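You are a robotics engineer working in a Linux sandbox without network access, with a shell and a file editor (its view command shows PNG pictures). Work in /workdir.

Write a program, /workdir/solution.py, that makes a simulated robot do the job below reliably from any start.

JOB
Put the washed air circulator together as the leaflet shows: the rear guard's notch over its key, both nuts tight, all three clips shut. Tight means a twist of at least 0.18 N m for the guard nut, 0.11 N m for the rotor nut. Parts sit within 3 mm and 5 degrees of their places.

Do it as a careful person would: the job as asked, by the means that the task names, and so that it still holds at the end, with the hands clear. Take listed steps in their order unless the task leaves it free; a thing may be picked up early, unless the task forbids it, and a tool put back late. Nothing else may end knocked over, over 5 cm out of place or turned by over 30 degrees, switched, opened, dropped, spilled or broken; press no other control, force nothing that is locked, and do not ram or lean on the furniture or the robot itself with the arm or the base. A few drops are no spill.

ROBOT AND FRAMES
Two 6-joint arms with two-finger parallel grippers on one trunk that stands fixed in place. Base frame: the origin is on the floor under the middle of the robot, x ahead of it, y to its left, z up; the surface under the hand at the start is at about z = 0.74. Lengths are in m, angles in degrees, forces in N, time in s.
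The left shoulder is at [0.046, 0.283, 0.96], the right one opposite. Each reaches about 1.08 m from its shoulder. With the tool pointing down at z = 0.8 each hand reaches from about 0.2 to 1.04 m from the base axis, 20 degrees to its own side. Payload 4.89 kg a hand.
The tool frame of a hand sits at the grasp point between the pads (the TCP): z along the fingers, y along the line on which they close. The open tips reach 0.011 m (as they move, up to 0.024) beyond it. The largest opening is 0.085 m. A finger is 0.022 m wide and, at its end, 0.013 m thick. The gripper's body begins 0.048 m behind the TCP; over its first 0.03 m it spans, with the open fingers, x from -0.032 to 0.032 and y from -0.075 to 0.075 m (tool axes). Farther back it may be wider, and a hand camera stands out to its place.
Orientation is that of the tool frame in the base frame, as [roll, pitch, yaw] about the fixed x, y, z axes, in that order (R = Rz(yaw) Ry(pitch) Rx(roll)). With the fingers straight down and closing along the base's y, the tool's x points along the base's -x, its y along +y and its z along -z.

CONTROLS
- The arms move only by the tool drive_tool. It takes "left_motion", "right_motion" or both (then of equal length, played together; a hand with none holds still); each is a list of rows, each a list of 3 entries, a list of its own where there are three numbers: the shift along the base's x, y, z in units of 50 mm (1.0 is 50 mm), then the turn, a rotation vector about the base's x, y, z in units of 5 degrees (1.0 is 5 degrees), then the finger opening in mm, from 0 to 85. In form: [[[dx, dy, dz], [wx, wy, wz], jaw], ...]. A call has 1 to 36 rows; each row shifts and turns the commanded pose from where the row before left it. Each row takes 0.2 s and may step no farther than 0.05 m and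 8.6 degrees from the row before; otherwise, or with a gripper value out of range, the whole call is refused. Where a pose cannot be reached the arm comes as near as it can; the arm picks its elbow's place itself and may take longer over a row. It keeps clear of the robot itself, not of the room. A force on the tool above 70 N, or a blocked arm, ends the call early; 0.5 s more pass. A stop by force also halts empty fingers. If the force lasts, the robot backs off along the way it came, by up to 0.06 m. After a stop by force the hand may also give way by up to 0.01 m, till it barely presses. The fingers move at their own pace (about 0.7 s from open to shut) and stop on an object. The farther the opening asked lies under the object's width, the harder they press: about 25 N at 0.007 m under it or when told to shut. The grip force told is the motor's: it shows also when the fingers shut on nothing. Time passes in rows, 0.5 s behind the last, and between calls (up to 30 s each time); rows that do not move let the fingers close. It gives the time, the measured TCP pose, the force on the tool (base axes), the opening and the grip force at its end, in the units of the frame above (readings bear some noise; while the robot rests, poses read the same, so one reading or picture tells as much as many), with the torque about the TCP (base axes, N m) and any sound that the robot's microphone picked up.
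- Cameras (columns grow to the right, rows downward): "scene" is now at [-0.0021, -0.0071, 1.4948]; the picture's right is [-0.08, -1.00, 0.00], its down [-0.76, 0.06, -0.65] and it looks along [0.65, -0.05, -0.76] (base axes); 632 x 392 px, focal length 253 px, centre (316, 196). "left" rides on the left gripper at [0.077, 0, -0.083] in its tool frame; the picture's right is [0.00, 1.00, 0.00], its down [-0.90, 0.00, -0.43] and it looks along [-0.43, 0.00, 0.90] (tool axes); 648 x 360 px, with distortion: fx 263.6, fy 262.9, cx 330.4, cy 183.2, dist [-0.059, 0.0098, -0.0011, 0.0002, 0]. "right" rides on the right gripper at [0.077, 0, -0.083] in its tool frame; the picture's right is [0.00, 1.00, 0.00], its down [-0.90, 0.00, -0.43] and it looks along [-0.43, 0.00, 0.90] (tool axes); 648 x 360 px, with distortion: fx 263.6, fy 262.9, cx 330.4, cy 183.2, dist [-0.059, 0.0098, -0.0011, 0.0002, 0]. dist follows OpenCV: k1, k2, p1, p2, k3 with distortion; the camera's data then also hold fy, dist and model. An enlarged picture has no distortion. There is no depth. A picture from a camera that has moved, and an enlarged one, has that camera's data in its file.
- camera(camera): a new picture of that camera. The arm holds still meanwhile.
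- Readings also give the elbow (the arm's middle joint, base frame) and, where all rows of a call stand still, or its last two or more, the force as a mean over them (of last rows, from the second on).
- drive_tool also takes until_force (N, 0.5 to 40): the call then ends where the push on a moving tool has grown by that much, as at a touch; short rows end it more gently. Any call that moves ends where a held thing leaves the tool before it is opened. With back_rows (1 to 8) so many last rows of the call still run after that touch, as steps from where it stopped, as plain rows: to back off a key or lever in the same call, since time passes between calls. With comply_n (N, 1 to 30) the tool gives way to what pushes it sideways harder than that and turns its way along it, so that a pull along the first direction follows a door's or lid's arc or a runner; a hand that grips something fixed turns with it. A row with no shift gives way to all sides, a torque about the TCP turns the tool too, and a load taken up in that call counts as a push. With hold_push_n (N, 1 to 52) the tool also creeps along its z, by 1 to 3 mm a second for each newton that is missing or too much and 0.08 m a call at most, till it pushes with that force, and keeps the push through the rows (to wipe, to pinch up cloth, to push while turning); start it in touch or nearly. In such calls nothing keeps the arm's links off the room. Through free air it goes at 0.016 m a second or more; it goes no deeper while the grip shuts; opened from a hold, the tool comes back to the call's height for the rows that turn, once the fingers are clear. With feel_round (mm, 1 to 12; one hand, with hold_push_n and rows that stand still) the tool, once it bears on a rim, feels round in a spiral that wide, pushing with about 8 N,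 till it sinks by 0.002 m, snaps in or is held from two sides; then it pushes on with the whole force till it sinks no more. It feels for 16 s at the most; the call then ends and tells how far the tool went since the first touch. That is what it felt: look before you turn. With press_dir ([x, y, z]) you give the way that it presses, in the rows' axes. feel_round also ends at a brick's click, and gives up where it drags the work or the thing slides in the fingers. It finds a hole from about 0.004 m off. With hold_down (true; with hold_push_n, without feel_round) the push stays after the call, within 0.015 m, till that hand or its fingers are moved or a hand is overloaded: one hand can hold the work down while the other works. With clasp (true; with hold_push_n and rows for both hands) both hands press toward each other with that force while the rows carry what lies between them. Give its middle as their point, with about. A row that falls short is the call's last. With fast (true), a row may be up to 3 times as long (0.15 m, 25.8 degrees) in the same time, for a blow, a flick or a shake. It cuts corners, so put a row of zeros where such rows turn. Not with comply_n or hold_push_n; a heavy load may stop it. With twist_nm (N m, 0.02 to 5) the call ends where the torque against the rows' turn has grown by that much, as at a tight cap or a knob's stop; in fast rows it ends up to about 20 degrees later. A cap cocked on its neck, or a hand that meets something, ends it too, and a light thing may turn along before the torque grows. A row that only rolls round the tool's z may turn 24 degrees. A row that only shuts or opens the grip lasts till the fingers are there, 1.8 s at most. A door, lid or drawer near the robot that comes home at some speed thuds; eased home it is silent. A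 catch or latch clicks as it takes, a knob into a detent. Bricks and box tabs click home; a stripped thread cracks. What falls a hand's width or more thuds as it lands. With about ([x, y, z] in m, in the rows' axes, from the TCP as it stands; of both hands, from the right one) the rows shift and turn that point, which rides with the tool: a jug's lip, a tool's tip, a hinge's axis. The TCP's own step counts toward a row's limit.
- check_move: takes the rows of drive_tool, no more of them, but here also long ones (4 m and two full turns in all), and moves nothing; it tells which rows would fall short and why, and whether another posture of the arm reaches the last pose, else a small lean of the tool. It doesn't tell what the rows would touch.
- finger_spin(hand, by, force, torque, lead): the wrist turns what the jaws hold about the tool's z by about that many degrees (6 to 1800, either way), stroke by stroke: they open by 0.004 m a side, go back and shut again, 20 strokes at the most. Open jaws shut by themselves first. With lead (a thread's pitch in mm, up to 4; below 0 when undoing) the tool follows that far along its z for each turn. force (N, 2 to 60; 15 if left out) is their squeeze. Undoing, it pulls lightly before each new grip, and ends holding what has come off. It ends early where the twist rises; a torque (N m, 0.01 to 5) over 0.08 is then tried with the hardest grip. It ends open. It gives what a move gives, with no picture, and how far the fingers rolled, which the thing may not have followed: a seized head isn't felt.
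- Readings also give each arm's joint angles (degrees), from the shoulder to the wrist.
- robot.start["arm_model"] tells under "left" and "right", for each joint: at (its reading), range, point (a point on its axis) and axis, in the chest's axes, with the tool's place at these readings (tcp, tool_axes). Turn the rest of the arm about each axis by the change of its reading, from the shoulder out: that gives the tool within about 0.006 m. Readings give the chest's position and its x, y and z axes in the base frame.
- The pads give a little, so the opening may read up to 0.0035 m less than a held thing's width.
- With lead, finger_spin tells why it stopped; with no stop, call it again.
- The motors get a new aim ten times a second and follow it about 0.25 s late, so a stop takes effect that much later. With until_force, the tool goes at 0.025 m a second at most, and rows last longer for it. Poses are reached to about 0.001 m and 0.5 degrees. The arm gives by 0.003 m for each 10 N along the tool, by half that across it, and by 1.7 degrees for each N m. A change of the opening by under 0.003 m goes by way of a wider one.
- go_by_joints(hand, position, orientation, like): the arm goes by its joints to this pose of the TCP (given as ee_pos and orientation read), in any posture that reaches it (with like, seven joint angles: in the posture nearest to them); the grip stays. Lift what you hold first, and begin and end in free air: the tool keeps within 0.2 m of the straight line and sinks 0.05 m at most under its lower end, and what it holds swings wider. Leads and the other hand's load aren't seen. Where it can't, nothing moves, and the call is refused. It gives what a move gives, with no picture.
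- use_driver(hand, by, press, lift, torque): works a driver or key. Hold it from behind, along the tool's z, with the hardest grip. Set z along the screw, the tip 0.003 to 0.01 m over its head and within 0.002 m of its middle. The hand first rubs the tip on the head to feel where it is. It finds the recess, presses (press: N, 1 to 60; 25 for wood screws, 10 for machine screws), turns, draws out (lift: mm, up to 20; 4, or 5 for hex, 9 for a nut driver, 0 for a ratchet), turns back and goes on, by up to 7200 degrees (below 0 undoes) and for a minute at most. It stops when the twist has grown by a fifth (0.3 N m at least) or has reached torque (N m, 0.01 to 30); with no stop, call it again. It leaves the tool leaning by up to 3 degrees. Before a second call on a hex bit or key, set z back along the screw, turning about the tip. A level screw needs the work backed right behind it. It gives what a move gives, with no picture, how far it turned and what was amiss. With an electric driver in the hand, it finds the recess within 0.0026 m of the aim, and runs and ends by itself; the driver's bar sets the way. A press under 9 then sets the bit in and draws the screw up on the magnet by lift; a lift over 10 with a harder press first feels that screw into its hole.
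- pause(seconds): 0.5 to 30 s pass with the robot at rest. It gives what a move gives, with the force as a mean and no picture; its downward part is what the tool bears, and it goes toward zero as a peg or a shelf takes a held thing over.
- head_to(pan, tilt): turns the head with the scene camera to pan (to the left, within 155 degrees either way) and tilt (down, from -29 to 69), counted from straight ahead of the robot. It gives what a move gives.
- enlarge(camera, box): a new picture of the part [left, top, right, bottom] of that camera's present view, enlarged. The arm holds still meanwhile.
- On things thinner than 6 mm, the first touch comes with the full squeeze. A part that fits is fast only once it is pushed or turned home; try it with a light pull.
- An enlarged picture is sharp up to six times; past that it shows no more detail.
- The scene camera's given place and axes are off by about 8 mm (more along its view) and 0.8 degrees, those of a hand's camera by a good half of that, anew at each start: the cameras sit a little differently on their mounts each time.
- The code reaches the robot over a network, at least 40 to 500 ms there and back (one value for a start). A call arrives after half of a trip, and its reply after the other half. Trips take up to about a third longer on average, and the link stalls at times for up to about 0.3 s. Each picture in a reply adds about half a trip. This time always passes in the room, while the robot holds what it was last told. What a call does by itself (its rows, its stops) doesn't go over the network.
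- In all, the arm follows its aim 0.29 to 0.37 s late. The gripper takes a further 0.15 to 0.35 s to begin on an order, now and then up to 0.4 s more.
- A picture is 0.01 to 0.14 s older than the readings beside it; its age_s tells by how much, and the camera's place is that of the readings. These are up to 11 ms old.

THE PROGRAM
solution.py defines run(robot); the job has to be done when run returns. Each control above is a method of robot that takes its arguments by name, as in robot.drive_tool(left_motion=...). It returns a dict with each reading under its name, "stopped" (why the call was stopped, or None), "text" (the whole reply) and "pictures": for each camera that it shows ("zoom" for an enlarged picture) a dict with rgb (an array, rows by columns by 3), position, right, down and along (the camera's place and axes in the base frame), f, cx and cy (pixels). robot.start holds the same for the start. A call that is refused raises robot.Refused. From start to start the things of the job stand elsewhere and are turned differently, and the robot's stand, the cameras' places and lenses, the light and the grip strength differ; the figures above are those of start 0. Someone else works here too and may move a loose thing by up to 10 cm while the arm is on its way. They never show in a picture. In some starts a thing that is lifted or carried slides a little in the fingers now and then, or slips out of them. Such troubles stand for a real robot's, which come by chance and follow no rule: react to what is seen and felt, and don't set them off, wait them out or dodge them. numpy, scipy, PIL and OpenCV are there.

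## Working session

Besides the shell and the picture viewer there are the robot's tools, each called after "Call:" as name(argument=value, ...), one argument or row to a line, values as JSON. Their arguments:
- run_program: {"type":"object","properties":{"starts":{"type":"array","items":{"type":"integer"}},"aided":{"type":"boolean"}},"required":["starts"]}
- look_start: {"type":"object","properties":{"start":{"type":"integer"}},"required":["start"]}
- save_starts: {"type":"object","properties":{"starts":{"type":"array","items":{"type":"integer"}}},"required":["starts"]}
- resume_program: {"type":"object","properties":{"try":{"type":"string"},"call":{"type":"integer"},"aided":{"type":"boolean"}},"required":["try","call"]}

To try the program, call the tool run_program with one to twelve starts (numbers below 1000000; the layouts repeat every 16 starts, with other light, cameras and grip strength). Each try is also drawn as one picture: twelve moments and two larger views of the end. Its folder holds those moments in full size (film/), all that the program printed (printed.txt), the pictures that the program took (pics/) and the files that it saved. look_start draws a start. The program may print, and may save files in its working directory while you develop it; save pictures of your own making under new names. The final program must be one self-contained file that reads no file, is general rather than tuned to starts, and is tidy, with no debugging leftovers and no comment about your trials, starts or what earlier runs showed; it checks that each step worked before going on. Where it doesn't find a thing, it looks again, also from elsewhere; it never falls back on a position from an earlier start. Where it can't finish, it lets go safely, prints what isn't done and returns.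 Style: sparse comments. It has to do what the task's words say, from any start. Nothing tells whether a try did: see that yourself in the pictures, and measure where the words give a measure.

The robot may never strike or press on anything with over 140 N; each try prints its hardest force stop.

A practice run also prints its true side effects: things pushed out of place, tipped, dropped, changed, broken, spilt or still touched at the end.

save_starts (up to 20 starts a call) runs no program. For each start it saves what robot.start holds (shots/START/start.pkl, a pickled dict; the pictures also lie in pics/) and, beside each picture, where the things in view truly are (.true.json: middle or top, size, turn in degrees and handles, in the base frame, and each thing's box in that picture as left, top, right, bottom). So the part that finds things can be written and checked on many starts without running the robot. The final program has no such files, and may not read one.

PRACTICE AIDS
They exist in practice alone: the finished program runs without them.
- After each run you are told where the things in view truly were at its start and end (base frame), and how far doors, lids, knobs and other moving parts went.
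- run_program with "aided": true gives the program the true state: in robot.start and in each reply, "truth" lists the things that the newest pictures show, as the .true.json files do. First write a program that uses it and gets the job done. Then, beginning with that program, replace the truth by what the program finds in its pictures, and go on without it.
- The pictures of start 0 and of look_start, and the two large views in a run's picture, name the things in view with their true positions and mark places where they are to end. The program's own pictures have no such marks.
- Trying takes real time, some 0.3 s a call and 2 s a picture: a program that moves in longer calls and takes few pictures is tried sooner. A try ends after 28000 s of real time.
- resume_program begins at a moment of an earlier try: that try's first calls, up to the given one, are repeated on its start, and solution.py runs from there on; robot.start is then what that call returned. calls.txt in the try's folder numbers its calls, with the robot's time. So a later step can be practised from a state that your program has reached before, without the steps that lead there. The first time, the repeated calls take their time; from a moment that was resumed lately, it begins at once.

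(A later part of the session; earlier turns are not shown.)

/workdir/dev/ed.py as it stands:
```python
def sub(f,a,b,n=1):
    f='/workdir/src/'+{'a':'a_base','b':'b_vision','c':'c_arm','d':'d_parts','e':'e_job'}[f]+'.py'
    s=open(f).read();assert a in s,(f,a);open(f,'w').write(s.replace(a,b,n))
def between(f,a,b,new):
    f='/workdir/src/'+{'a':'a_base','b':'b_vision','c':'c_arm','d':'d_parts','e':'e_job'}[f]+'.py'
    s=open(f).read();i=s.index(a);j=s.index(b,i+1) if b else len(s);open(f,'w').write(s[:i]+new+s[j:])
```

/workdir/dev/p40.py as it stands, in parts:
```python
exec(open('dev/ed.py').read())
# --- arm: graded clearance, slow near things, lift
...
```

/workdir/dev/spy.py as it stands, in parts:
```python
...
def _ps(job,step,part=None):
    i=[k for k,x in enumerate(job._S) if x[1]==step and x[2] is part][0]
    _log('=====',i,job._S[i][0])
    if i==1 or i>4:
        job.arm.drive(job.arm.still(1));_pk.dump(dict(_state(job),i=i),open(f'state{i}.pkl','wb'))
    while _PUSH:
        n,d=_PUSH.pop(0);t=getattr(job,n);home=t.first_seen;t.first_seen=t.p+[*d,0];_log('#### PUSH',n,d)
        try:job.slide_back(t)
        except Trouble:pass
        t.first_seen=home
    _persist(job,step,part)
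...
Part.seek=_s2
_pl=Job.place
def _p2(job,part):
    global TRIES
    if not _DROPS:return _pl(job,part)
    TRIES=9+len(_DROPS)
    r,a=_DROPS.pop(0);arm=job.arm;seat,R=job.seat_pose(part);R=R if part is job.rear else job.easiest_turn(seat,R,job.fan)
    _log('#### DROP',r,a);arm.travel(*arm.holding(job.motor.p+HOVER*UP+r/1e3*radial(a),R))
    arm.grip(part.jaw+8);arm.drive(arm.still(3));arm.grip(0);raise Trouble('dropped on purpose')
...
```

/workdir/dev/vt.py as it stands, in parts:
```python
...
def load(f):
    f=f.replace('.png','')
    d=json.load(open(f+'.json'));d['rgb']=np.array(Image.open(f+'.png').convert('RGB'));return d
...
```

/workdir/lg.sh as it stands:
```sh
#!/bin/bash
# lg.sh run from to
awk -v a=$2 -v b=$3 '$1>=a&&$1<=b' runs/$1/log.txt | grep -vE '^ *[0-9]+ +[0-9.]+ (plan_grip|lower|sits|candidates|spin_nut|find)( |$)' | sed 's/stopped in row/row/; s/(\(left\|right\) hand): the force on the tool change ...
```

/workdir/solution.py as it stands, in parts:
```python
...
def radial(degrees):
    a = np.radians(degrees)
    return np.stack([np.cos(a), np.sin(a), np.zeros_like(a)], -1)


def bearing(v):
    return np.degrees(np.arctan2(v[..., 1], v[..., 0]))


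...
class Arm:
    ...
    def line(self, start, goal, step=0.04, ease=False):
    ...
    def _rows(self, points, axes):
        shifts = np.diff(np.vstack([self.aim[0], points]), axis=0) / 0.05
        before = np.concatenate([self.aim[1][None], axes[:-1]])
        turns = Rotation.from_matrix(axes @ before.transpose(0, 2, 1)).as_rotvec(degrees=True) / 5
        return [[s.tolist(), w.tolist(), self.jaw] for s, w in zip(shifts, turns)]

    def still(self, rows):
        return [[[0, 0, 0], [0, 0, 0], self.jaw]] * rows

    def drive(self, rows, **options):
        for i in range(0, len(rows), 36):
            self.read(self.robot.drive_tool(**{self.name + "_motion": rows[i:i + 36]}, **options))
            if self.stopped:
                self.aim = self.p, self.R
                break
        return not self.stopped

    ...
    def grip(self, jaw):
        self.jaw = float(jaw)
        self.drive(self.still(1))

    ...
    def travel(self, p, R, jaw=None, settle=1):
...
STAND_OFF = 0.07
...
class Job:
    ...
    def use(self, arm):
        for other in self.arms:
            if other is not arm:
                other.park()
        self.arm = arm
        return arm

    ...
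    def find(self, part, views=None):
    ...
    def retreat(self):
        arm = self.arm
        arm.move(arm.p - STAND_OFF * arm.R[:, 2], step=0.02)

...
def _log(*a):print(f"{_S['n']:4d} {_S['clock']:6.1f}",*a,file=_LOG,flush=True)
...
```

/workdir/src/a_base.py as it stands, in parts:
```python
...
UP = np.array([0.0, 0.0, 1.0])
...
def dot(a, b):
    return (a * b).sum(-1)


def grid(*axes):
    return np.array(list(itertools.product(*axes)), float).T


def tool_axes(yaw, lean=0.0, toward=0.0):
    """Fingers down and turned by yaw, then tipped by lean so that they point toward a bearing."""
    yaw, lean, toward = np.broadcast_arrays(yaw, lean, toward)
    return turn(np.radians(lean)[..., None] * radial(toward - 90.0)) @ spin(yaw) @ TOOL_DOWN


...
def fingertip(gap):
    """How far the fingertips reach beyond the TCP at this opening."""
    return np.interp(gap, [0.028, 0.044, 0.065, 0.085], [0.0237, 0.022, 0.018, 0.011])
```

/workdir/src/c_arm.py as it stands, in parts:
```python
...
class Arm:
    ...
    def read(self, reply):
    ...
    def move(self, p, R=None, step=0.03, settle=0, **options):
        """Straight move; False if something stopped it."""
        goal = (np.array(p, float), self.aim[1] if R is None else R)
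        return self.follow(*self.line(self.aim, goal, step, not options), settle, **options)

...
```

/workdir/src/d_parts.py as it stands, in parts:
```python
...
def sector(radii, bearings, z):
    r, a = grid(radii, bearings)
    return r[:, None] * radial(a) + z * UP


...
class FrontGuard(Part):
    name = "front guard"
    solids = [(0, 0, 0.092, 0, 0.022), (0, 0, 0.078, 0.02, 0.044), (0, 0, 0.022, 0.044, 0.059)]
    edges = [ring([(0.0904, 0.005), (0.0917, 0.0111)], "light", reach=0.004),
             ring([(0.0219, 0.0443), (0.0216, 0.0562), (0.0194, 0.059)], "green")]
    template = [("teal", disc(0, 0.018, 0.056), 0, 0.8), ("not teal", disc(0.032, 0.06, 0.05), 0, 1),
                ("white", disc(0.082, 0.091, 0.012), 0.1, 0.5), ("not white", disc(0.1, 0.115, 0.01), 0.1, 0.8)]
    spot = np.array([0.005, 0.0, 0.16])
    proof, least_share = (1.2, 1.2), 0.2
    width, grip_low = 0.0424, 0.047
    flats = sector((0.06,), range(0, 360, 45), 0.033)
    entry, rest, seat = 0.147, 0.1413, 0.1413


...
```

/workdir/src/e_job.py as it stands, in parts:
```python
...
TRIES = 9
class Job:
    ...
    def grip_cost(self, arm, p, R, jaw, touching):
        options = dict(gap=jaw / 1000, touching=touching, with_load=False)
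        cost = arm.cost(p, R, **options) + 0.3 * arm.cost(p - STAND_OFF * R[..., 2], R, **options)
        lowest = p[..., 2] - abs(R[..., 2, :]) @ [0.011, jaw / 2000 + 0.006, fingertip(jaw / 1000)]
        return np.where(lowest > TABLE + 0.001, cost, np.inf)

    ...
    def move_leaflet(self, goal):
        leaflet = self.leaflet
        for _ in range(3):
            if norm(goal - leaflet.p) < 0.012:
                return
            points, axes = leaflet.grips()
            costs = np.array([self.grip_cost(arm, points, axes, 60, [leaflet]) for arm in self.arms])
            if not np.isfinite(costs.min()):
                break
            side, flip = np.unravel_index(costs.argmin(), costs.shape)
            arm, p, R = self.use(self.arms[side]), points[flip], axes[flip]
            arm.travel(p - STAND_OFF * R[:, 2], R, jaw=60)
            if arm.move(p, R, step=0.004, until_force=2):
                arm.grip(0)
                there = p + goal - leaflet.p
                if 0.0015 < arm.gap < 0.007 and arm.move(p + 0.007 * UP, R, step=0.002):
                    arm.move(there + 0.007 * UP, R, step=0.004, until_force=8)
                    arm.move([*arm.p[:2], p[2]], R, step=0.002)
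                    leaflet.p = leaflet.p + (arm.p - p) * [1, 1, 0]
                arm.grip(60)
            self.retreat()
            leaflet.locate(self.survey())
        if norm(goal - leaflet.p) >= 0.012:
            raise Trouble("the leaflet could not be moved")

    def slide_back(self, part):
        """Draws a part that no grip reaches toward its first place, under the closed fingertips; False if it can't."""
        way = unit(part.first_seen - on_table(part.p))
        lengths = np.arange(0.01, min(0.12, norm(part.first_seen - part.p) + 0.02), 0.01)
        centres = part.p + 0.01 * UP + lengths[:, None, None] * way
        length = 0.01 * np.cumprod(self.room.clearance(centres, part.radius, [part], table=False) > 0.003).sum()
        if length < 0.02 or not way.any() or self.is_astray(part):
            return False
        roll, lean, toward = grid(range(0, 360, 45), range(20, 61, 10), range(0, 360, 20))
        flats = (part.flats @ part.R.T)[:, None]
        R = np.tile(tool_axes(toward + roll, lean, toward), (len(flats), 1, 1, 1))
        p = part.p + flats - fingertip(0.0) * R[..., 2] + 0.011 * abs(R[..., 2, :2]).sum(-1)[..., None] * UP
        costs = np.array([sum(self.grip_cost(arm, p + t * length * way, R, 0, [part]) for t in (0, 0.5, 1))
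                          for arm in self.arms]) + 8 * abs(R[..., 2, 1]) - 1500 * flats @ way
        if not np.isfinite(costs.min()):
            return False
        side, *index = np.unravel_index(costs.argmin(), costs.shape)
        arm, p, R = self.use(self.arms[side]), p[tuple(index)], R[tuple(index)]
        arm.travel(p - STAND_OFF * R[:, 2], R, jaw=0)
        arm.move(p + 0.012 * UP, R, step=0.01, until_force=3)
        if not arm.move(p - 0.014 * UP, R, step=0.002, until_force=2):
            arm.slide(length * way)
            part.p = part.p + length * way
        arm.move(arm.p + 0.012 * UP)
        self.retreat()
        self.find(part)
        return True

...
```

```bash
cd /workdir && ./lg.sh 047_start118 50 290 260 | grep -vE "survey|leaflet|plan" | head -50
```

```text
 52 0.0 ===== 1 guard nut within reach
 53 133.2 #### PUSH front (0.05, 0.05)
 53 133.2 slide_back front guard
 56 143.0 > drive_tool {'until_force': 2} row 8 FORCE's line, as far along as the tool got {} z 0.8022 gap 0.0 F [0.0, -0.3, -0.2]
 57 148.9 > drive_tool {'hold_push_n': 4, 'press_dir': [0, 0, -1]} None {} z 0.7982 gap 0.0 F [-0.7, 0.1, 0.9]
 61 154.6 gauge front guard FAIL [15 0] p [1091.5 -53.6 0. ] moved [0. 0. 0.] tilt 0.0 | err [18.5 26.4 0.5] tt 0
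 63 157.4 gauge front guard FAIL [12 0] p [1091.5 -53.6 0. ] moved [0. 0. 0.] tilt 0.0 | err [18.5 26.4 0.5] tt 0
 65 160.1 -> [1072. -78. 0.]
 67 163.2 gauge front guard ok [90 94] p [1073.5 -79. 0. ] moved [ 1.5 -1. 0. ] tilt 0.0 | err [0.5 1. 0.5] tt 0
 67 163.2 -> slide_back True
 67 163.2 ===== 2 rotor within reach
 67 163.2 bring_near rotor
 67 163.2 free_place rotor
 80 187.6 -> place [360. 120. 740.]
 84 204.0 grip 0 gap 2.9
 105 253.2 gauge rotor ok [ 86 100] p [1076. 140.8 -0. ] moved [ 0.7 -0.1 0. ] tilt 0.0 | err [-0.] tt 0
 108 260.9 grip 0 gap 36.1
 110 262.8 gauge rotor HELD ok [62 95] p [1075.5 141.2 30.7] moved [-0. 0.2 0.4] tilt 0.8 | err [0.7] tt 0
 110 262.8 set_down
 113 274.7 gauge rotor HELD ok [ 65 100] p [359.4 120.6 29.7] moved [-0. 0.8 0.2] tilt 0.3 | err [0.7] tt 1
 114 279.2 > drive_tool {'until_force': 3} row 12 FORCE's line, as far along as the tool got {} z 0.781 gap 0.0361 F [-0.1, -0.1, 0.1]
 118 286.6 gauge rotor ok [ 96 100] p [359.7 118.6 -0. ] moved [-0.3 -1.4 -0. ] tilt 0.0 | err [-0.] tt 0
 121 300.5 grip 0 gap 2.6
 139 337.5 ===== 3 rotor nut within reach
 139 337.5 ===== 4 front guard within reach
 139 337.5 bring_near front guard
 139 337.5 free_place front guard
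 153 365.5 -> place [ 320. -120. 740.]
 156 375.9 gauge front guard ok [55 51] p [1072.8 -79.7 -0. ] moved [-0.7 -0.7 -0. ] tilt 0.0 | err [-0.2 0.3 0.5] tt 0
 159 383.4 grip 0 gap 42.0
 161 385.4 gauge front guard HELD ok [64 67] p [1073. -78.9 30.4] moved [ 0.1 0.5 -0.3] tilt 0.4 | err [-0.2 0. -0.1] tt 0
 161 385.4 set_down
 164 401.6 gauge front guard HELD ok [59 65] p [ 321.1 -119.7 30.6] moved [0.2 0.5 0.2] tilt 0.1 | err [0. 0.3 0.1] tt 1
 165 406.2 > drive_tool {'until_force': 3} row 12 FORCE's line, as far along as the tool got {} z 0.8109 gap 0.042 F [0.2, -0.3, -0.1]
 169 413.6 gauge front guard ok [100 91] p [ 320.8 -118.5 -0. ] moved [ 0.8 1.5 -0. ] tilt 0.0 | err [-0.2 0.5 0.5] tt 0
 169 413.6 stand_clear
 169 413.6 empty_hand
 170 418.2 END
```

```bash
cd /workdir && python3 build.py spy runs/044_start118/state1.pkl 5 front:.08,.04 front:.03,0 && cp solution.py /tmp/a.py; grep -E "gauge (rotor|front guard) +ok|leaflet" runs/039_start90/log.txt runs/039_start94/log.txt | cut -c1-150 | awk 'NR<6||/start94/' | head -12
```

```text
resume call 52
runs/039_start90/log.txt:  16   21.6      leaflet True [787.6  65.9 740. ] (array([-1.2, -1.6]), np.float64(-0.5))
runs/039_start90/log.txt:  38   77.7      leaflet True [789.3  66.3 740. ] (array([ 0.6, -1.2]), np.float64(-0.6))
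runs/039_start90/log.txt:  44  100.9    gauge rotor  ok [ 96 100] p [964.1 -26.1  -0. ] moved [ 5.9 -1.4 -0. ] tilt 0.0 | err [-0.] truetilt 0 0.2s
runs/039_start90/log.txt:  48  113.9    gauge front guard  ok [87 98] p [1060.5 -226.    -0. ] moved [ 1.2 -2.7 -0. ] tilt 0.0 | err [-0.5  1.   0.5] 
runs/039_start90/log.txt:  49  115.1 move_leaflet
runs/039_start94/log.txt:  16   22.6      leaflet True [796.2 118.2 740. ] (array([ 9.8, -1.3]), np.float64(-0.8))
runs/039_start94/log.txt:  38   82.7      leaflet True [787.6 119.5 740. ] 
runs/039_start94/log.txt:  44  102.5    gauge rotor  ok [100 100] p [996.1  -1.1   0. ] moved [4.2 1.  0. ] tilt 0.0 | err [0.] truetilt 0 0.2s
runs/039_start94/log.txt:  48  112.0    gauge front guard  ok [ 88 100] p [1076.2 -209.7    0. ] moved [ 1.2 -1.7  0. ] tilt 0.0 | err [ 1.2 -0.7  0.5
runs/039_start94/log.txt:  49  113.5 move_leaflet
runs/039_start94/log.txt:  65  153.3    gauge rotor  ok [ 80 100] p [996.6  -1.    0. ] moved [0.6 0.1 0. ] tilt 0.0 | err [0.] truetilt 0 0.2s
runs/039_start94/log.txt:  94  209.8    gauge rotor  ok [100 100] p [881.6  17.    0. ] moved [-0.4  1.6  0. ] tilt 0.0 | err [0.] truetilt 0 0.2s
```

Call:
resume_program(
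  try="044_start118",
  call=52,
  aided=true,
)

```text
start 118: the program ran to its end; ended at 1774 s after 699 calls; force stops 0; side effects: none; picture: runs/048_start118/film.png
truly, at the start (base frame, m): circulator motor middle [0.798, -0.046, 0.824], turned -18.0 degrees; rear wire guard middle [0.55, -0.11, 0.761], turned 99.0 degrees; rotor middle [1.079, 0.137, 0.754], turned -105.0 degrees; front wire guard middle [1.028, -0.118, 0.769], turned -174.0 degrees; guard nut middle [0.665, 0.109, 0.748], turned -53.0 degrees; rotor nut middle [0.814, 0.129, 0.751], turned -154.0 degrees; leaflet middle [0.759, 0.288, 0.873], turned -1.0 degrees; left guard clip middle [0.52, -0.208, 0.777], turned to -0.0 degrees (shut 90.0, open 0.0); right guard clip middle [0.492, -0.024, 0.777], turned to -0.0 degrees (shut 90.0, open 0.0); lower guard clip middle [0.666, -0.092, 0.777], turned to -0.0 degrees (shut 90.0, open 0.0)
truly, at the end (base frame, m): circulator motor middle [0.798, -0.046, 0.824], turned -18.0 degrees; rear wire guard middle [0.55, -0.11, 0.761], turned 99.0 degrees; rotor middle [0.366, 0.12, 0.754], turned -44.0 degrees; front wire guard middle [1.115, -0.079, 0.769], turned -177.0 degrees; guard nut middle [0.665, 0.109, 0.748], turned -53.0 degrees; rotor nut middle [0.814, 0.129, 0.751], turned -154.0 degrees
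truly, parts that move: left guard clip turns from 90 (shut) to 0 (open) degrees: -0 at the start, -0 to -0 on the way, -0 at the end; right guard clip turns from 90 (shut) to 0 (open) degrees: -0 at the start, -0 to -0 on the way, -0 at the end; lower guard clip turns from 90 (shut) to 0 (open) degrees: -0 at the start, -0 to -0 on the way, -0 at the end
Looking again, because the front guard is out of reach.
Looking again, because the front guard is out of reach.
Looking again, because the front guard is out of reach.
Looking again, because the front guard is out of reach.
Looking again, because the front guard is out of reach.
Looking again, because the front guard is out of reach.
Looking again, because the front guard is out of reach.
Looking again, because the front guard is out of reach.
Stopped, because the front guard is out of reach. Not done: front guard within reach.
```

```bash
cd /workdir && ./lg.sh 048_start118 50 290 200 | grep -vE "survey|leaflet|plan" | grep -vE "rotor|grip" | head -50
```

```text
 52 0.0 ===== 1 guard nut within reach
 53 133.1 #### PUSH front (0.08, 0.04)
 53 133.1 slide_back front guard
 56 145.5 > drive_tool {'until_force': 2} row 9 FORCE's line, as far along as the tool got {} z 0.7986 gap 0.0 F [-0.1, -0.6, 0.4]
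 57 151.8 > drive_tool {'hold_push_n': 4, 'press_dir': [0, 0, -1]} None {} z 0.8016 gap 0.0 F [-0.4, -0.5, 5.8]
 61 156.8 gauge front guard ok [75 91] p [1111.7 -79. 0. ] moved [-5.6 -6.6 -0. ] tilt 0.0 | err [-0.3 1. 0.5] tt 0
 61 156.8 -> slide_back True
 61 156.8 #### PUSH front (0.03, 0)
 61 156.8 slide_back front guard
 61 156.8 -> slide_back False
 74 182.6 -> place [360. 120. 740.]
 104 259.8 set_down
 108 276.4 > drive_tool {'until_force': 3} row 12 FORCE's line, as far along as the tool got {} z 0.7804 gap 0.0362 F [0.3, 0.4, 1.0]
 133 335.6 ===== 4 front guard within reach
 133 335.6 bring_near front guard
 133 335.6 free_place front guard
 147 365.8 -> place [ 320. -120. 740.]
 147 365.8 slide_back front guard
 151 383.3 > drive_tool {'until_force': 2} row 8 FORCE's line, as far along as the tool got {} z 0.7975 gap 0.0 F [-0.1, 0.0, 1.4]
 152 390.2 > drive_tool {'hold_push_n': 4, 'press_dir': [0, 0, -1]} None {} z 0.7637 gap 0.0 F [2.4, 0.8, 3.9]
 156 396.0 gauge front guard FAIL [5 0] p [1011.6 -124.6 0. ] moved [0. 0. 0.] tilt 0.0 | err [-100.4 -44.6 0.5] tt 0
 158 398.8 gauge front guard FAIL [8 0] p [1011.6 -124.6 0. ] moved [0. 0. 0.] tilt 0.0 | err [-100.4 -44.6 0.5] tt 0
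 160 401.5 -> [1114. -78. 0.]
 162 405.0 gauge front guard ok [72 97] p [1111.8 -79.1 -0. ] moved [-2.2 -1.1 -0. ] tilt 0.0 | err [-0.2 0.9 0.5] tt 0
 162 405.0 -> slide_back True
 162 405.0 slide_back front guard
 165 416.4 > drive_tool {'until_force': 2} row 8 FORCE's line, as far along as the tool got {} z 0.7973 gap 0.0 F [-0.1, 1.2, 1.6]
 166 423.4 > drive_tool {'hold_push_n': 4, 'press_dir': [0, 0, -1]} None {} z 0.7637 gap 0.0 F [2.0, 1.0, 4.3]
 170 429.1 gauge front guard FAIL [12 0] p [1011.7 -124.5 -0. ] moved [0. 0. 0.] tilt 0.0 | err [-100.3 -45.5 0.5] tt 0
 172 431.8 gauge front guard FAIL [8 0] p [1011.7 -124.5 -0. ] moved [0. 0. 0.] tilt 0.0 | err [-100.3 -45.5 0.5] tt 0
 174 434.5 -> [1112.5 -76.5 0. ]
 176 438.1 gauge front guard ok [73 94] p [1112.1 -78.9 -0. ] moved [-0.4 -2.4 -0. ] tilt 0.0 | err [0.1 0.1 0.5] tt 0
 176 438.1 -> slide_back True
 176 438.1 slide_back front guard
 179 449.0 > drive_tool {'until_force': 2} row 7 FORCE's line, as far along as the tool got {} z 0.7972 gap 0.0 F [-0.1, 0.3, 1.7]
 180 456.0 > drive_tool {'hold_push_n': 4, 'press_dir': [0, 0, -1]} None {} z 0.7636 gap 0.0 F [2.3, 1.6, 4.7]
 184 461.8 gauge front guard FAIL [6 0] p [1012. -124.4 -0. ] moved [0. 0. 0.] tilt 0.0 | err [-100. -45.4 0.5] tt 0
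 186 464.6 gauge front guard FAIL [6 0] p [1012. -124.4 -0. ] moved [0. 0. 0.] tilt 0.0 | err [-100. -45.4 0.5] tt 0
 188 467.4 -> [1112.8 -78. 0. ]
 190 471.0 gauge front guard ok [73 95] p [1112.8 -78.8 -0. ] moved [ 0. -0.8 -0. ] tilt 0.0 | err [0.8 0.2 0.5] tt 0
 190 471.0 -> slide_back True
 190 471.0 !! TROUBLE the front guard is out of reach
 190 471.0 recover front guard
 190 471.0 empty_hand
 190 471.0 find_fan
 192 475.5 gauge motor ok [97 68 86] p [797.8 -45.9 0. ] moved [-0.4 -0.1 -0. ] tilt 0.0 | err [-0.2 0.1 0.5] tt 0 dyaw 0.3
 192 475.5 calibrate right
 202 497.0 -> fix [-0.4 -0.9 2.4 -4.6 1.1 3.1] | err [0.1 0.2 0.5] tt 0 dyaw 0.1
 202 497.0 -> find_fan True
 204 502.6 gauge front guard ok [100 93] p [1112.9 -78.7 -0. ] moved [0.1 0.1 0. ] tilt 0.0 | err [0.9 0.3 0.5] tt 0
```

```bash
cd /workdir && python3 - <<'E'
exec(open('dev/ed.py').read())
sub('d','flats = sector((0.06,), range(0, 360, 45), 0.033)','flats = sector((0.088,), range(0, 360, 30), 0.011)')
between('e','''        roll, lean, toward = grid(range(0, 360, 45), range(20, 61, 10)''','''        if not np.isfinite(costs.min()):
            return False
        side, *index''','''        roll, lean, toward = grid(range(0, 360, 45), (50, 60), range(0, 360, 15))
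        flats = (part.flats @ part.R.T)[:, None]
        R = np.tile(tool_axes(toward + roll, lean, toward), (len(flats), 1, 1, 1))
        lowest_edge = np.clip(-4 * R[..., 2, :], -1, 1) * [0.011, 0.009, 0] + [0, 0, fingertip(0.0)]
        p = part.p + flats - dot(R, lowest_edge[..., None, :])
        costs = np.array([sum(self.grip_cost(arm, p + t * length * way, R, 0, [part]) for t in (0, 0.5, 1))
                          for arm in self.arms])
        costs += 20 * abs(R[..., 2, 1]) + 3000 * dot(R[..., 2] * [1, 1, 0], flats) - 1500 * flats @ way
''')
sub('e','p - 0.014 * UP, R, step=0.002, until_force=2','p - 0.006 * UP, R, step=0.002, until_force=2')
sub('e','arm.move(p + 0.012 * UP, R, step=0.01, until_force=3)','arm.move(p + 0.008 * UP, R, step=0.01, until_force=3)')
E
grep -n "slide_back" runs/048_start118/log.txt | head -3; ls runs/048_start118/*.pkl
python3 - <<'E'
s=open('/workdir/dev/spy.py').read()
s=s.replace("if i==1 or i>4:","if i==1 or i>3:")
s=s.replace("    global TRIES\n","").replace("    TRIES=9+len(_DROPS)\n","")
s=s.replace("_pl=Job.place\n","_pl=Job.place\nif _RESUME:TRIES=4+len(_DROPS)\n")
open('/workdir/dev/spy.py','w').write(s)
E
python3 build.py spy runs/044_start118/state1.pkl 5 front:.07,.035
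```

```text
3:  53  133.1 slide_back front guard
8:  61  156.8    -> slide_back True
10:  61  156.8 slide_back front guard
runs/048_start118/gauges.pkl
runs/048_start118/state1.pkl
resume call 52
```

Call:
resume_program(
  try="044_start118",
  call=52,
  aided=true,
)

```text
start 118: the program ran to its end; ended at 431 s after 119 calls; force stops 0; side effects: none; picture: runs/049_start118/film.png
truly, at the start (base frame, m): circulator motor middle [0.798, -0.046, 0.824], turned -18.0 degrees; rear wire guard middle [0.55, -0.11, 0.761], turned 99.0 degrees; rotor middle [1.079, 0.137, 0.754], turned -105.0 degrees; front wire guard middle [1.028, -0.118, 0.769], turned -174.0 degrees; guard nut middle [0.665, 0.109, 0.748], turned -53.0 degrees; rotor nut middle [0.814, 0.129, 0.751], turned -154.0 degrees; leaflet middle [0.759, 0.288, 0.873], turned -1.0 degrees; left guard clip middle [0.52, -0.208, 0.777], turned to -0.0 degrees (shut 90.0, open 0.0); right guard clip middle [0.492, -0.024, 0.777], turned to -0.0 degrees (shut 90.0, open 0.0); lower guard clip middle [0.666, -0.092, 0.777], turned to -0.0 degrees (shut 90.0, open 0.0)
truly, at the end (base frame, m): circulator motor middle [0.798, -0.046, 0.824], turned -18.0 degrees; rear wire guard middle [0.55, -0.11, 0.761], turned 99.0 degrees; rotor middle [0.366, 0.118, 0.754], turned -48.0 degrees; front wire guard middle [0.32, -0.119, 0.769], turned -75.0 degrees; guard nut middle [0.665, 0.109, 0.748], turned -53.0 degrees; rotor nut middle [0.814, 0.129, 0.751], turned -154.0 degrees
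truly, parts that move: left guard clip turns from 90 (shut) to 0 (open) degrees: -0 at the start, -0 to -0 on the way, -0 at the end; right guard clip turns from 90 (shut) to 0 (open) degrees: -0 at the start, -0 to -0 on the way, -0 at the end; lower guard clip turns from 90 (shut) to 0 (open) degrees: -0 at the start, -0 to -0 on the way, -0 at the end
The air circulator is assembled.
```

```bash
cd /workdir && ./lg.sh 049_start118 50 220 200 | grep -vE "survey|leaflet|plan" | grep -vE "rotor|grip" | head -40
```

```text
 52 0.0 ===== 1 guard nut within reach
 53 133.2 #### PUSH front (0.07, 0.035)
 53 133.2 slide_back front guard
 56 145.4 > drive_tool {'until_force': 2} row 7 FORCE's line, as far along as the tool got {} z 0.7764 gap 0.0 F [0.1, -0.8, -0.2]
 57 151.3 > drive_tool {'hold_push_n': 4, 'press_dir': [0, 0, -1]} None {} z 0.7732 gap 0.0 F [-1.5, -1.8, 5.0]
 61 159.4 gauge front guard FAIL [8 0] p [1108.4 -76.9 0. ] moved [0. 0. 0.] tilt 0.0 | err [ 37.4 -15.9 0.5] tt 0
 63 162.3 gauge front guard FAIL [11 0] p [1108.4 -76.9 0. ] moved [0. 0. 0.] tilt 0.0 | err [ 37.4 -15.9 0.5] tt 0
 65 165.4 -> [1071.5 -59.5 0. ]
 67 168.5 gauge front guard ok [88 94] p [1071.4 -59.7 0. ] moved [-0.1 -0.2 0. ] tilt 0.0 | err [0.4 1.3 0.5] tt 0
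 67 168.5 -> slide_back True
 80 193.7 -> place [360. 120. 740.]
 110 271.3 set_down
 114 288.2 > drive_tool {'until_force': 3} row 12 FORCE's line, as far along as the tool got {} z 0.7822 gap 0.0361 F [0.0, 0.0, 0.4]
 139 346.9 ===== 4 front guard within reach
 140 354.9 bring_near front guard
 140 354.9 free_place front guard
 154 378.6 -> place [ 320. -120. 740.]
 157 388.9 gauge front guard ok [55 54] p [1070.9 -60.6 -0. ] moved [-0.5 -0.9 -0. ] tilt 0.0 | err [-0.1 0.4 0.5] tt 0
 162 398.5 gauge front guard HELD ok [67 42] p [1070.8 -61.5 29.1] moved [-0.1 0.2 -0.2] tilt 0.4 | err [-0.4 0.4 -0.4] tt 0
 162 398.5 set_down
 165 414.4 gauge front guard HELD ok [62 67] p [ 320.9 -119.7 29.7] moved [ 0.4 0.7 -0.1] tilt 0.2 | err [-0.1 0.2 0.2] tt 0
 166 418.8 > drive_tool {'until_force': 3} row 11 FORCE's line, as far along as the tool got {} z 0.8099 gap 0.0419 F [0.2, -1.5, 0.1]
 170 426.2 gauge front guard ok [100 93] p [ 320.5 -119. -0. ] moved [ 0.5 1. -0. ] tilt 0.0 | err [ 0.5 -0. 0.5] tt 0
 170 426.2 stand_clear
 170 426.2 empty_hand
 171 430.9 END
```

```bash
cd /workdir && python3 - <<'E'
import pickle,numpy as np
D=pickle.load(open('runs/048_start118/state1.pkl','rb'));D['n']=61;D['i']=4
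t=D['things'][6];t['first_seen']=t['p'];t['p']=np.array([1.1117,-.079,.74]);D['jaws']=[85,85]
pickle.dump(D,open('/tmp/s.pkl','wb'))
E
python3 build.py spy /tmp/s.pkl 5
```

```text
resume call 61
```

Call:
resume_program(
  try="048_start118",
  call=61,
  aided=true,
)

```text
start 118: the program ran to its end; ended at 808 s after 268 calls; force stops 0; side effects: none; picture: runs/050_start118/film.png
truly, at the start (base frame, m): circulator motor middle [0.798, -0.046, 0.824], turned -18.0 degrees; rear wire guard middle [0.55, -0.11, 0.761], turned 99.0 degrees; rotor middle [1.079, 0.137, 0.754], turned -105.0 degrees; front wire guard middle [1.028, -0.118, 0.769], turned -174.0 degrees; guard nut middle [0.665, 0.109, 0.748], turned -53.0 degrees; rotor nut middle [0.814, 0.129, 0.751], turned -154.0 degrees; leaflet middle [0.759, 0.288, 0.873], turned -1.0 degrees; left guard clip middle [0.52, -0.208, 0.777], turned to -0.0 degrees (shut 90.0, open 0.0); right guard clip middle [0.492, -0.024, 0.777], turned to -0.0 degrees (shut 90.0, open 0.0); lower guard clip middle [0.666, -0.092, 0.777], turned to -0.0 degrees (shut 90.0, open 0.0)
truly, at the end (base frame, m): circulator motor middle [0.798, -0.046, 0.824], turned -18.0 degrees; rear wire guard middle [0.55, -0.11, 0.761], turned 99.0 degrees; rotor middle [1.079, 0.137, 0.754], turned -105.0 degrees; front wire guard middle [1.112, -0.079, 0.769], turned -177.0 degrees; guard nut middle [0.665, 0.109, 0.748], turned -53.0 degrees; rotor nut middle [0.814, 0.129, 0.751], turned -154.0 degrees
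truly, parts that move: left guard clip turns from 90 (shut) to 0 (open) degrees: -0 at the start, -0 to -0 on the way, -0 at the end; right guard clip turns from 90 (shut) to 0 (open) degrees: -0 at the start, -0 to -0 on the way, -0 at the end; lower guard clip turns from 90 (shut) to 0 (open) degrees: -0 at the start, -0 to -0 on the way, -0 at the end
Looking again, because the front guard is out of reach.
Looking again, because the front guard is out of reach.
Looking again, because the front guard is out of reach.
Stopped, because the front guard is out of reach. Not done: front guard within reach.
```

```bash
cd /workdir && ./lg.sh 050_start118 50 220 200 | grep -vE "survey|leaflet|plan" | grep -vE "rotor|grip" | head -30;  python3 build.py spy runs/044_start119/state1.pkl 2 rotor:-.01,-.05 rotor:.07,0 rotor:-.07,0.02
```

```text
 61 0.0 ===== 4 front guard within reach
 62 158.0 bring_near front guard
 62 158.0 free_place front guard
 75 181.3 -> place [320. 120. 740.]
 75 181.3 slide_back front guard
 79 201.7 > drive_tool {'until_force': 2} row 4 FORCE's line, as far along as the tool got {} z 0.781 gap 0.0 F [0.7, -0.7, 0.8]
 80 208.6 > drive_tool {'hold_push_n': 4, 'press_dir': [0, 0, -1]} None {} z 0.7637 gap 0.0 F [3.1, 0.3, 4.6]
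 84 215.0 gauge front guard FAIL [8 0] p [1011.6 -124.6 0. ] moved [0. 0. 0.] tilt 0.0 | err [-99.4 -44.6 0.5] tt 0
 86 218.1 gauge front guard FAIL [9 0] p [1011.6 -124.6 0. ] moved [0. 0. 0.] tilt 0.0 | err [-99.4 -44.6 0.5] tt 0
 88 220.9 -> [1112. -78.9 0. ]
 90 224.5 gauge front guard ok [81 94] p [1111.1 -79.1 -0. ] moved [-0.9 -0.2 -0. ] tilt 0.0 | err [0.1 0.9 0.5] tt 0
 90 224.5 -> slide_back True
 90 224.5 slide_back front guard
 93 236.5 > drive_tool {'until_force': 2} row 4 FORCE's line, as far along as the tool got {} z 0.7784 gap 0.0 F [0.3, -0.5, -0.2]
 94 243.4 > drive_tool {'hold_push_n': 4, 'press_dir': [0, 0, -1]} None {} z 0.7636 gap 0.0 F [2.3, 0.6, 5.6]
 98 249.6 gauge front guard FAIL [8 0] p [1011.1 -124.9 0. ] moved [0. 0. 0.] tilt 0.0 | err [-98.9 -44.9 0.5] tt 0
 100 252.6 gauge front guard FAIL [5 0] p [1011.1 -124.9 0. ] moved [0. 0. 0.] tilt 0.0 | err [-98.9 -44.9 0.5] tt 0
 102 255.4 -> [1111.5 -79.5 0. ]
 104 259.0 gauge front guard ok [81 93] p [1110.4 -79.3 0. ] moved [-1.1 0.2 0. ] tilt 0.0 | err [0.4 0.7 0.5] tt 0
 104 259.0 -> slide_back True
 104 259.0 slide_back front guard
 107 271.1 > drive_tool {'until_force': 2} row 4 FORCE's line, as far along as the tool got {} z 0.7797 gap 0.0001 F [-0.2, -0.6, 1.0]
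 108 278.0 > drive_tool {'hold_push_n': 4, 'press_dir': [0, 0, -1]} None {} z 0.7638 gap 0.0001 F [2.3, 1.8, 4.4]
 112 284.1 gauge front guard FAIL [5 0] p [1010.4 -125.2 0. ] moved [0. 0. 0.] tilt 0.0 | err [-99.6 -45.2 0.5] tt 0
 114 286.9 gauge front guard FAIL [9 0] p [1010.4 -125.2 0. ] moved [0. 0. 0.] tilt 0.0 | err [-99.6 -45.2 0.5] tt 0
 116 289.6 -> [1111.6 -78.7 0. ]
 118 293.1 gauge front guard ok [81 94] p [1110.6 -79.1 0. ] moved [-1. -0.4 0. ] tilt 0.0 | err [0.6 0.9 0.5] tt 0
 118 293.1 -> slide_back True
 118 293.1 !! TROUBLE the front guard is out of reach
 118 293.1 recover front guard
resume call 52
```

```bash
cd /workdir && python3 build.py spy /tmp/s.pkl 5 && cat >> solution.py <<'E'
def _exp(job,part):
    arm=job.use(job.arms[1])
    for lean,r,z,N,roll in [(55,.0905,.011,4,0),(55,.092,.011,4,0),(50,.05,.034,12,0),(50,.05,.034,25,0),(50,.066,.03,12,0)]:
        try:
            tw=bearing(part.p-arm.base);way=-radial(tw)
            best=None
            for d in range(-30,31,5):
                R=tool_axes(tw+d,lean,tw+d);flat=-r*radial(tw+d*(r>.08))+z*UP
                for fl in(0,180):
                    R=tool_axes(tw+d+fl,lean,tw+d)
                    le=np.clip(-4*R[2],-1,1)*[.011,.009,0]+[0,0,fingertip(0.)];p=part.p+flat-R@le
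                    c=job.grip_cost(arm,p[None],R[None],0,[part])[0]
                    if best is None or c<best[0]:best=c,p,R,d
            c,p,R,d=best;_log('#### EXP',lean,r,N,c,d)
            if not np.isfinite(c):continue
            arm.travel(p-STAND_OFF*R[:,2],R,jaw=0);arm.move(p+.01*UP,R,step=.01,until_force=3,settle=2)
            arm.move(p-.008*UP,R,step=.001,until_force=2)
            _log('   touch dz',(arm.p-p)*1e3)
            arm.drive(arm.still(4),hold_push_n=N,press_dir=[0,0,-1]);arm.aim=arm.p,arm.R
            _log('   press dz',(arm.p-p)*1e3)
            rows=arm._rows(*arm.line(arm.aim,(arm.aim[0]+.012*way,arm.aim[1]),.002));arm.drive(rows,hold_push_n=N,press_dir=[0,0,-1]);arm.aim=arm.p,arm.R
            _log('   slid dz',(arm.p-p)*1e3)
            arm.move(arm.p+.012*UP);job.retreat();arm.grip(85);job.find(part)
        except Trouble:pass
Job.make_room=_exp
E
```

```text
resume call 61
```

Call:
resume_program(
  try="048_start118",
  call=61,
  aided=true,
)

```text
start 118: the program ran to its end; ended at 295 s after 58 calls; force stops 0; side effects: none; picture: runs/051_start118/film.png
truly, at the start (base frame, m): circulator motor middle [0.798, -0.046, 0.824], turned -18.0 degrees; rear wire guard middle [0.55, -0.11, 0.761], turned 99.0 degrees; rotor middle [1.079, 0.137, 0.754], turned -105.0 degrees; front wire guard middle [1.028, -0.118, 0.769], turned -174.0 degrees; guard nut middle [0.665, 0.109, 0.748], turned -53.0 degrees; rotor nut middle [0.814, 0.129, 0.751], turned -154.0 degrees; leaflet middle [0.759, 0.288, 0.873], turned -1.0 degrees; left guard clip middle [0.52, -0.208, 0.777], turned to -0.0 degrees (shut 90.0, open 0.0); right guard clip middle [0.492, -0.024, 0.777], turned to -0.0 degrees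 (shut 90.0, open 0.0); lower guard clip middle [0.666, -0.092, 0.777], turned to -0.0 degrees (shut 90.0, open 0.0)
truly, at the end (base frame, m): circulator motor middle [0.798, -0.046, 0.824], turned -18.0 degrees; rear wire guard middle [0.55, -0.11, 0.761], turned 99.0 degrees; rotor middle [1.079, 0.137, 0.754], turned -105.0 degrees; front wire guard middle [1.177, -0.125, 0.769], turned -179.0 degrees; guard nut middle [0.665, 0.109, 0.748], turned -53.0 degrees; rotor nut middle [0.814, 0.129, 0.751], turned -154.0 degrees
truly, parts that move: left guard clip turns from 90 (shut) to 0 (open) degrees: -0 at the start, -0 to -0 on the way, -0 at the end; right guard clip turns from 90 (shut) to 0 (open) degrees: -0 at the start, -0 to -0 on the way, -0 at the end; lower guard clip turns from 90 (shut) to 0 (open) degrees: -0 at the start, -0 to -0 on the way, -0 at the end
The air circulator is assembled.
```

```bash
cd /workdir && ./lg.sh 051_start118 50 220 200 | grep -vE "survey|leaflet|plan" | grep -vE "rotor|grip" | head -60
```

```text
 61 0.0 ===== 4 front guard within reach
 62 158.0 #### EXP 55 0.0905 4 3.791576662760499 30
 65 173.0 > drive_tool {'until_force': 2} row 15 FORCE's line, as far along as the tool got {} z 0.7733 gap 0.0 F [0.7, -0.2, 0.9]
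 65 173.0 touch dz [ 0.5 -0.2 -0.3]
 66 174.7 > drive_tool {'hold_push_n': 4, 'press_dir': [0, 0, -1]} None {} z 0.7733 gap 0.0 F [-0.4, -0.3, 4.6]
 66 174.7 press dz [ 0.4 -0.2 -0.3]
 67 176.8 > drive_tool {'hold_push_n': 4, 'press_dir': [0, 0, -1]} None {} z 0.7734 gap 0.0 F [0.8, 0.9, 3.5]
 67 176.8 slid dz [-10.9 -3.5 -0.2]
 72 185.3 gauge front guard ok [86 94] p [1100.7 -82.7 0. ] moved [-11. -3.7 0. ] tilt 0.0 | err [0.7 1.3 0.5] tt 0
 72 185.3 #### EXP 55 0.092 4 3.782877063767837 30
 75 196.7 > drive_tool {'until_force': 2} row 13 FORCE's line, as far along as the tool got {} z 0.7736 gap 0.0 F [0.5, 1.0, 1.1]
 75 196.7 touch dz [ 0.5 0. -0. ]
 76 198.4 > drive_tool {'hold_push_n': 4, 'press_dir': [0, 0, -1]} None {} z 0.7736 gap 0.0 F [-0.7, -0.5, 4.5]
 76 198.4 press dz [-0. 0.1 -0. ]
 77 200.7 > drive_tool {'hold_push_n': 4, 'press_dir': [0, 0, -1]} None {} z 0.7735 gap 0.0 F [0.9, 0.6, 3.2]
 77 200.7 slid dz [-10.9 -3.8 -0.1]
 82 209.0 gauge front guard ok [84 93] p [1089.4 -86.7 0. ] moved [-11.3 -4. 0. ] tilt 0.0 | err [0.4 0.3 0.5] tt 0
 82 209.0 #### EXP 50 0.05 12 0.15668382778233655 0
 85 221.9 > drive_tool {'until_force': 2} row 4 FORCE's line, as far along as the tool got {} z 0.8047 gap 0.0 F [-0.5, 0.8, -0.2]
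 85 221.9 touch dz [-0.5 0.9 7. ]
 86 223.6 > drive_tool {'hold_push_n': 12, 'press_dir': [0, 0, -1]} None {} z 0.8043 gap 0.0 F [-0.2, -0.2, 12.5]
 86 223.6 press dz [-0.7 0.9 6.6]
 87 225.8 > drive_tool {'hold_push_n': 12, 'press_dir': [0, 0, -1]} None {} z 0.8018 gap 0.0 F [-0.5, 1.2, 9.4]
 87 225.8 slid dz [-11.6 -2.5 4.1]
 92 233.1 gauge front guard ok [77 98] p [1083.3 -89.1 0. ] moved [-6.1 -2.4 -0. ] tilt 0.0 | err [-0.7 0.9 0.5] tt 0
 92 233.1 #### EXP 50 0.05 25 0.15796277046702567 0
 95 241.3 > drive_tool {'until_force': 2} row 3 FORCE's line, as far along as the tool got {} z 0.8049 gap 0.0001 F [-0.2, -0.9, 0.9]
 95 241.3 touch dz [ 0.2 -0.2 7.2]
 96 243.0 > drive_tool {'hold_push_n': 25, 'press_dir': [0, 0, -1]} None {} z 0.8038 gap 0.0001 F [-4.0, -1.0, 22.3]
 96 243.0 press dz [-0. -0.2 6.1]
 97 245.2 > drive_tool {'hold_push_n': 25, 'press_dir': [0, 0, -1]} None {} z 0.7987 gap 0.0001 F [0.1, 0.5, 20.8]
 97 245.2 slid dz [-10.9 -2.4 1. ]
 102 252.2 gauge front guard ok [76 97] p [1083.6 -89.3 0. ] moved [ 0.2 -0.2 -0. ] tilt 0.0 | err [-0.4 0.7 0.5] tt 0
 102 252.2 #### EXP 50 0.066 12 3.041097487624753 -5
 105 263.6 touch dz [ 0.3 -0.1 -10.1]
 106 265.3 > drive_tool {'hold_push_n': 12, 'press_dir': [0, 0, -1]} None {} z 0.7638 gap 0.0 F [-1.3, -0.4, 2.3]
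 106 265.3 press dz [ 0.8 0.1 -29.9]
 107 267.4 > drive_tool {'hold_push_n': 12, 'press_dir': [0, 0, -1]} None {} z 0.7635 gap 0.0 F [6.2, 3.3, 11.9]
 107 267.4 slid dz [ -8.4 -2.9 -30.2]
 112 278.7 gauge front guard FAIL [8 0] p [1083.6 -89.3 0. ] moved [0. 0. 0.] tilt 0.0 | err [-93.4 35.7 0.5] tt 0
 114 281.6 gauge front guard FAIL [8 0] p [1083.6 -89.3 0. ] moved [0. 0. 0.] tilt 0.0 | err [-93.4 35.7 0.5] tt 0
 116 284.3 -> [1180.5 -124.5 0. ]
 118 288.2 gauge front guard ok [ 65 100] p [1177.2 -124. -0. ] moved [-3.3 0.5 -0. ] tilt 0.0 | err [0.2 1. 0.5] tt 0
 118 288.2 stand_clear
 118 288.2 empty_hand
 119 294.5 END
```

```bash
cd /workdir && python3 - <<'E'
exec(open('dev/ed.py').read())
sub('d','flats = sector((0.088,), range(0, 360, 30), 0.011)','flats = sector((0.0908,), range(0, 360, 15), 0.011)')
sub('e','grid(range(0, 360, 45), (50, 60), range(0, 360, 15))','grid(range(0, 360, 45), (40, 55), range(0, 360, 15))')
sub('e','costs += 20 * abs(R[..., 2, 1]) + 3000','costs += 50 * abs(R[..., 2, 1]) - 5 * lean + 3000')
E
python3 - <<'E'
import pickle,numpy as np
D=pickle.load(open('/tmp/s.pkl','rb'));D['n']=118
t=D['things'][6];t['p']=np.array([1.1772,-.124,.74]);D['arm']=1
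pickle.dump(D,open('/tmp/s2.pkl','wb'))
E
python3 build.py spy /tmp/s2.pkl 5
```

```text
resume call 118
```

Call:
resume_program(
  try="051_start118",
  call=118,
  aided=true,
)

```text
start 118: the program ran to its end; ended at 549 s after 107 calls; force stops 0; side effects: none; picture: runs/052_start118/film.png
truly, at the start (base frame, m): circulator motor middle [0.798, -0.046, 0.824], turned -18.0 degrees; rear wire guard middle [0.55, -0.11, 0.761], turned 99.0 degrees; rotor middle [1.079, 0.137, 0.754], turned -105.0 degrees; front wire guard middle [1.028, -0.118, 0.769], turned -174.0 degrees; guard nut middle [0.665, 0.109, 0.748], turned -53.0 degrees; rotor nut middle [0.814, 0.129, 0.751], turned -154.0 degrees; leaflet middle [0.759, 0.288, 0.873], turned -1.0 degrees; left guard clip middle [0.52, -0.208, 0.777], turned to -0.0 degrees (shut 90.0, open 0.0); right guard clip middle [0.492, -0.024, 0.777], turned to -0.0 degrees (shut 90.0, open 0.0); lower guard clip middle [0.666, -0.092, 0.777], turned to -0.0 degrees (shut 90.0, open 0.0)
truly, at the end (base frame, m): circulator motor middle [0.798, -0.046, 0.824], turned -18.0 degrees; rear wire guard middle [0.55, -0.11, 0.761], turned 99.0 degrees; rotor middle [1.079, 0.137, 0.754], turned -105.0 degrees; front wire guard middle [1.203, -0.116, 0.769], turned -177.0 degrees; guard nut middle [0.665, 0.109, 0.748], turned -53.0 degrees; rotor nut middle [0.814, 0.129, 0.751], turned -154.0 degrees
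truly, parts that move: left guard clip turns from 90 (shut) to 0 (open) degrees: -0 at the start, -0 to -0 on the way, -0 at the end; right guard clip turns from 90 (shut) to 0 (open) degrees: -0 at the start, -0 to -0 on the way, -0 at the end; lower guard clip turns from 90 (shut) to 0 (open) degrees: -0 at the start, -0 to -0 on the way, -0 at the end
Looking again, because the front guard is out of reach.
Looking again, because the front guard is out of reach.
Looking again, because the front guard is out of reach.
Stopped, because the front guard is out of reach. Not done: front guard within reach.
```

```bash
cd /workdir && ./lg.sh 052_start118 50 260 200 | grep -vE "survey|leaflet|plan" | grep -vE "rotor|grip" | head -30;  python3 build.py spy runs/044_start119/state1.pkl 2 rotor:-.01,-.05 rotor:.07,0 rotor:-.07,0.02
```

```text
 118 0.0 ===== 4 front guard within reach
 119 288.8 bring_near front guard
 119 288.8 free_place front guard
 132 311.5 -> place [320. 120. 740.]
 132 311.5 slide_back front guard
 140 337.2 gauge front guard ok [ 93 100] p [1203.2 -114.8 0. ] moved [26. 9.2 0. ] tilt 0.0 | err [0.2 1.2 0.5] tt 0
 140 337.2 -> slide_back True
 140 337.2 slide_back front guard
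 140 337.2 -> slide_back False
 140 337.2 slide_back front guard
 140 337.2 -> slide_back False
 140 337.2 !! TROUBLE the front guard is out of reach
 140 337.2 recover front guard
 140 337.2 empty_hand
 140 337.2 find_fan
 142 346.3 gauge motor ok [100 90 83] p [798.4 -45.8 0. ] moved [ 0.2 -0. -0. ] tilt 0.0 | err [0.4 0.2 0.5] tt 0 dyaw 0.3
 142 346.3 calibrate right
 152 371.6 -> fix [-0.3 -1. 2.3 -4.8 0.1 3.9] | err [0.3 0.1 0.5] tt 0 dyaw -0.0
 152 371.6 -> find_fan True
 154 377.6 gauge front guard ok [ 79 100] p [1203.3 -115. 0. ] moved [ 0.1 -0.2 0. ] tilt 0.0 | err [0.3 1. 0.5] tt 0
 154 377.6 bring_near front guard
 154 377.6 free_place front guard
 167 403.8 -> place [320. 120. 740.]
 167 403.8 slide_back front guard
 167 403.8 -> slide_back False
 167 403.8 slide_back front guard
 167 403.8 -> slide_back False
 167 403.8 slide_back front guard
 167 403.8 -> slide_back False
 167 403.8 !! TROUBLE the front guard is out of reach
resume call 52
```

Call:
resume_program(
  try="044_start119",
  call=52,
  aided=true,
)

```text
start 119: the program ran to its end; ended at 226 s after 26 calls; force stops 0; side effects: none; picture: runs/053_start119/film.png
truly, at the start (base frame, m): circulator motor middle [0.763, 0.126, 0.824], turned 26.0 degrees; rear wire guard middle [0.811, 0.419, 0.761], turned -135.0 degrees; rotor middle [0.945, -0.172, 0.754], turned 10.0 degrees; front wire guard middle [0.724, -0.188, 0.769], turned -29.0 degrees; guard nut middle [0.927, 0.154, 0.748], turned -119.0 degrees; rotor nut middle [0.979, 0.08, 0.751], turned -121.0 degrees; right guard clip middle [0.777, 0.321, 0.777], turned to -0.0 degrees (shut 90.0, open 0.0); lower guard clip middle [0.728, 0.501, 0.777], turned to -0.0 degrees (shut 90.0, open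 0.0)
truly, at the end (base frame, m): circulator motor middle [0.763, 0.126, 0.824], turned 26.0 degrees; rear wire guard middle [0.811, 0.419, 0.761], turned -135.0 degrees; rotor middle [0.937, -0.145, 0.754], turned 12.0 degrees; front wire guard middle [0.724, -0.188, 0.769], turned -29.0 degrees; guard nut middle [0.927, 0.154, 0.748], turned -119.0 degrees; rotor nut middle [0.979, 0.08, 0.751], turned -121.0 degrees
truly, parts that move: right guard clip turns from 90 (shut) to 0 (open) degrees: -0 at the start, -0 to -0 on the way, -0 at the end; lower guard clip turns from 90 (shut) to 0 (open) degrees: -0 at the start, -0 to -0 on the way, -0 at the end; left guard clip turns from 90 (shut) to 0 (open) degrees: -0 at the start, -0 to -0 on the way, -0 at the end
The air circulator is assembled.
```

```bash
cd /workdir && ./lg.sh 053_start119 50 260 200 | grep -vE "survey|leaflet|plan" | head -40
```

```text
 52 0.0 ===== 1 guard nut within reach
 53 140.7 #### PUSH rotor (-0.01, -0.05)
 53 140.7 slide_back rotor
 61 168.8 gauge rotor ok [ 99 100] p [ 943. -176.8 -0. ] moved [ 0.2 0.2 -0. ] tilt 0.0 | err [-0.] tt 0
 61 168.8 -> slide_back True
 61 168.8 #### PUSH rotor (0.07, 0)
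 61 168.8 slide_back rotor
 64 181.9 > drive_tool {'until_force': 2} row 8 FORCE's line, as far along as the tool got {} z 0.7693 gap 0.0 F [1.0, -0.5, 1.2]
 65 187.4 > drive_tool {'hold_push_n': 4, 'press_dir': [0, 0, -1]} None {} z 0.7684 gap 0.0 F [-1.2, 0.1, 3.7]
 69 193.7 gauge rotor ok [100 100] p [1022. -175.5 -0. ] moved [-1. 1.2 -0. ] tilt 0.0 | err [-0.] tt 0
 69 193.7 -> slide_back True
 69 193.7 #### PUSH rotor (-0.07, 0.02)
 69 193.7 slide_back rotor
 72 205.4 > drive_tool {'until_force': 2} row 7 FORCE's line, as far along as the tool got {} z 0.7695 gap 0.0003 F [-0.3, 0.4, 0.2]
 73 211.6 > drive_tool {'hold_push_n': 4, 'press_dir': [0, 0, -1]} None {} z 0.769 gap 0.0003 F [1.6, -0.3, 4.3]
 77 219.4 gauge rotor ok [100 100] p [ 934.8 -150. -0. ] moved [-0.6 0.8 -0. ] tilt 0.0 | err [-0.] tt 0
 77 219.4 -> slide_back True
 77 219.4 stand_clear
 77 219.4 empty_hand
 78 226.1 END
```

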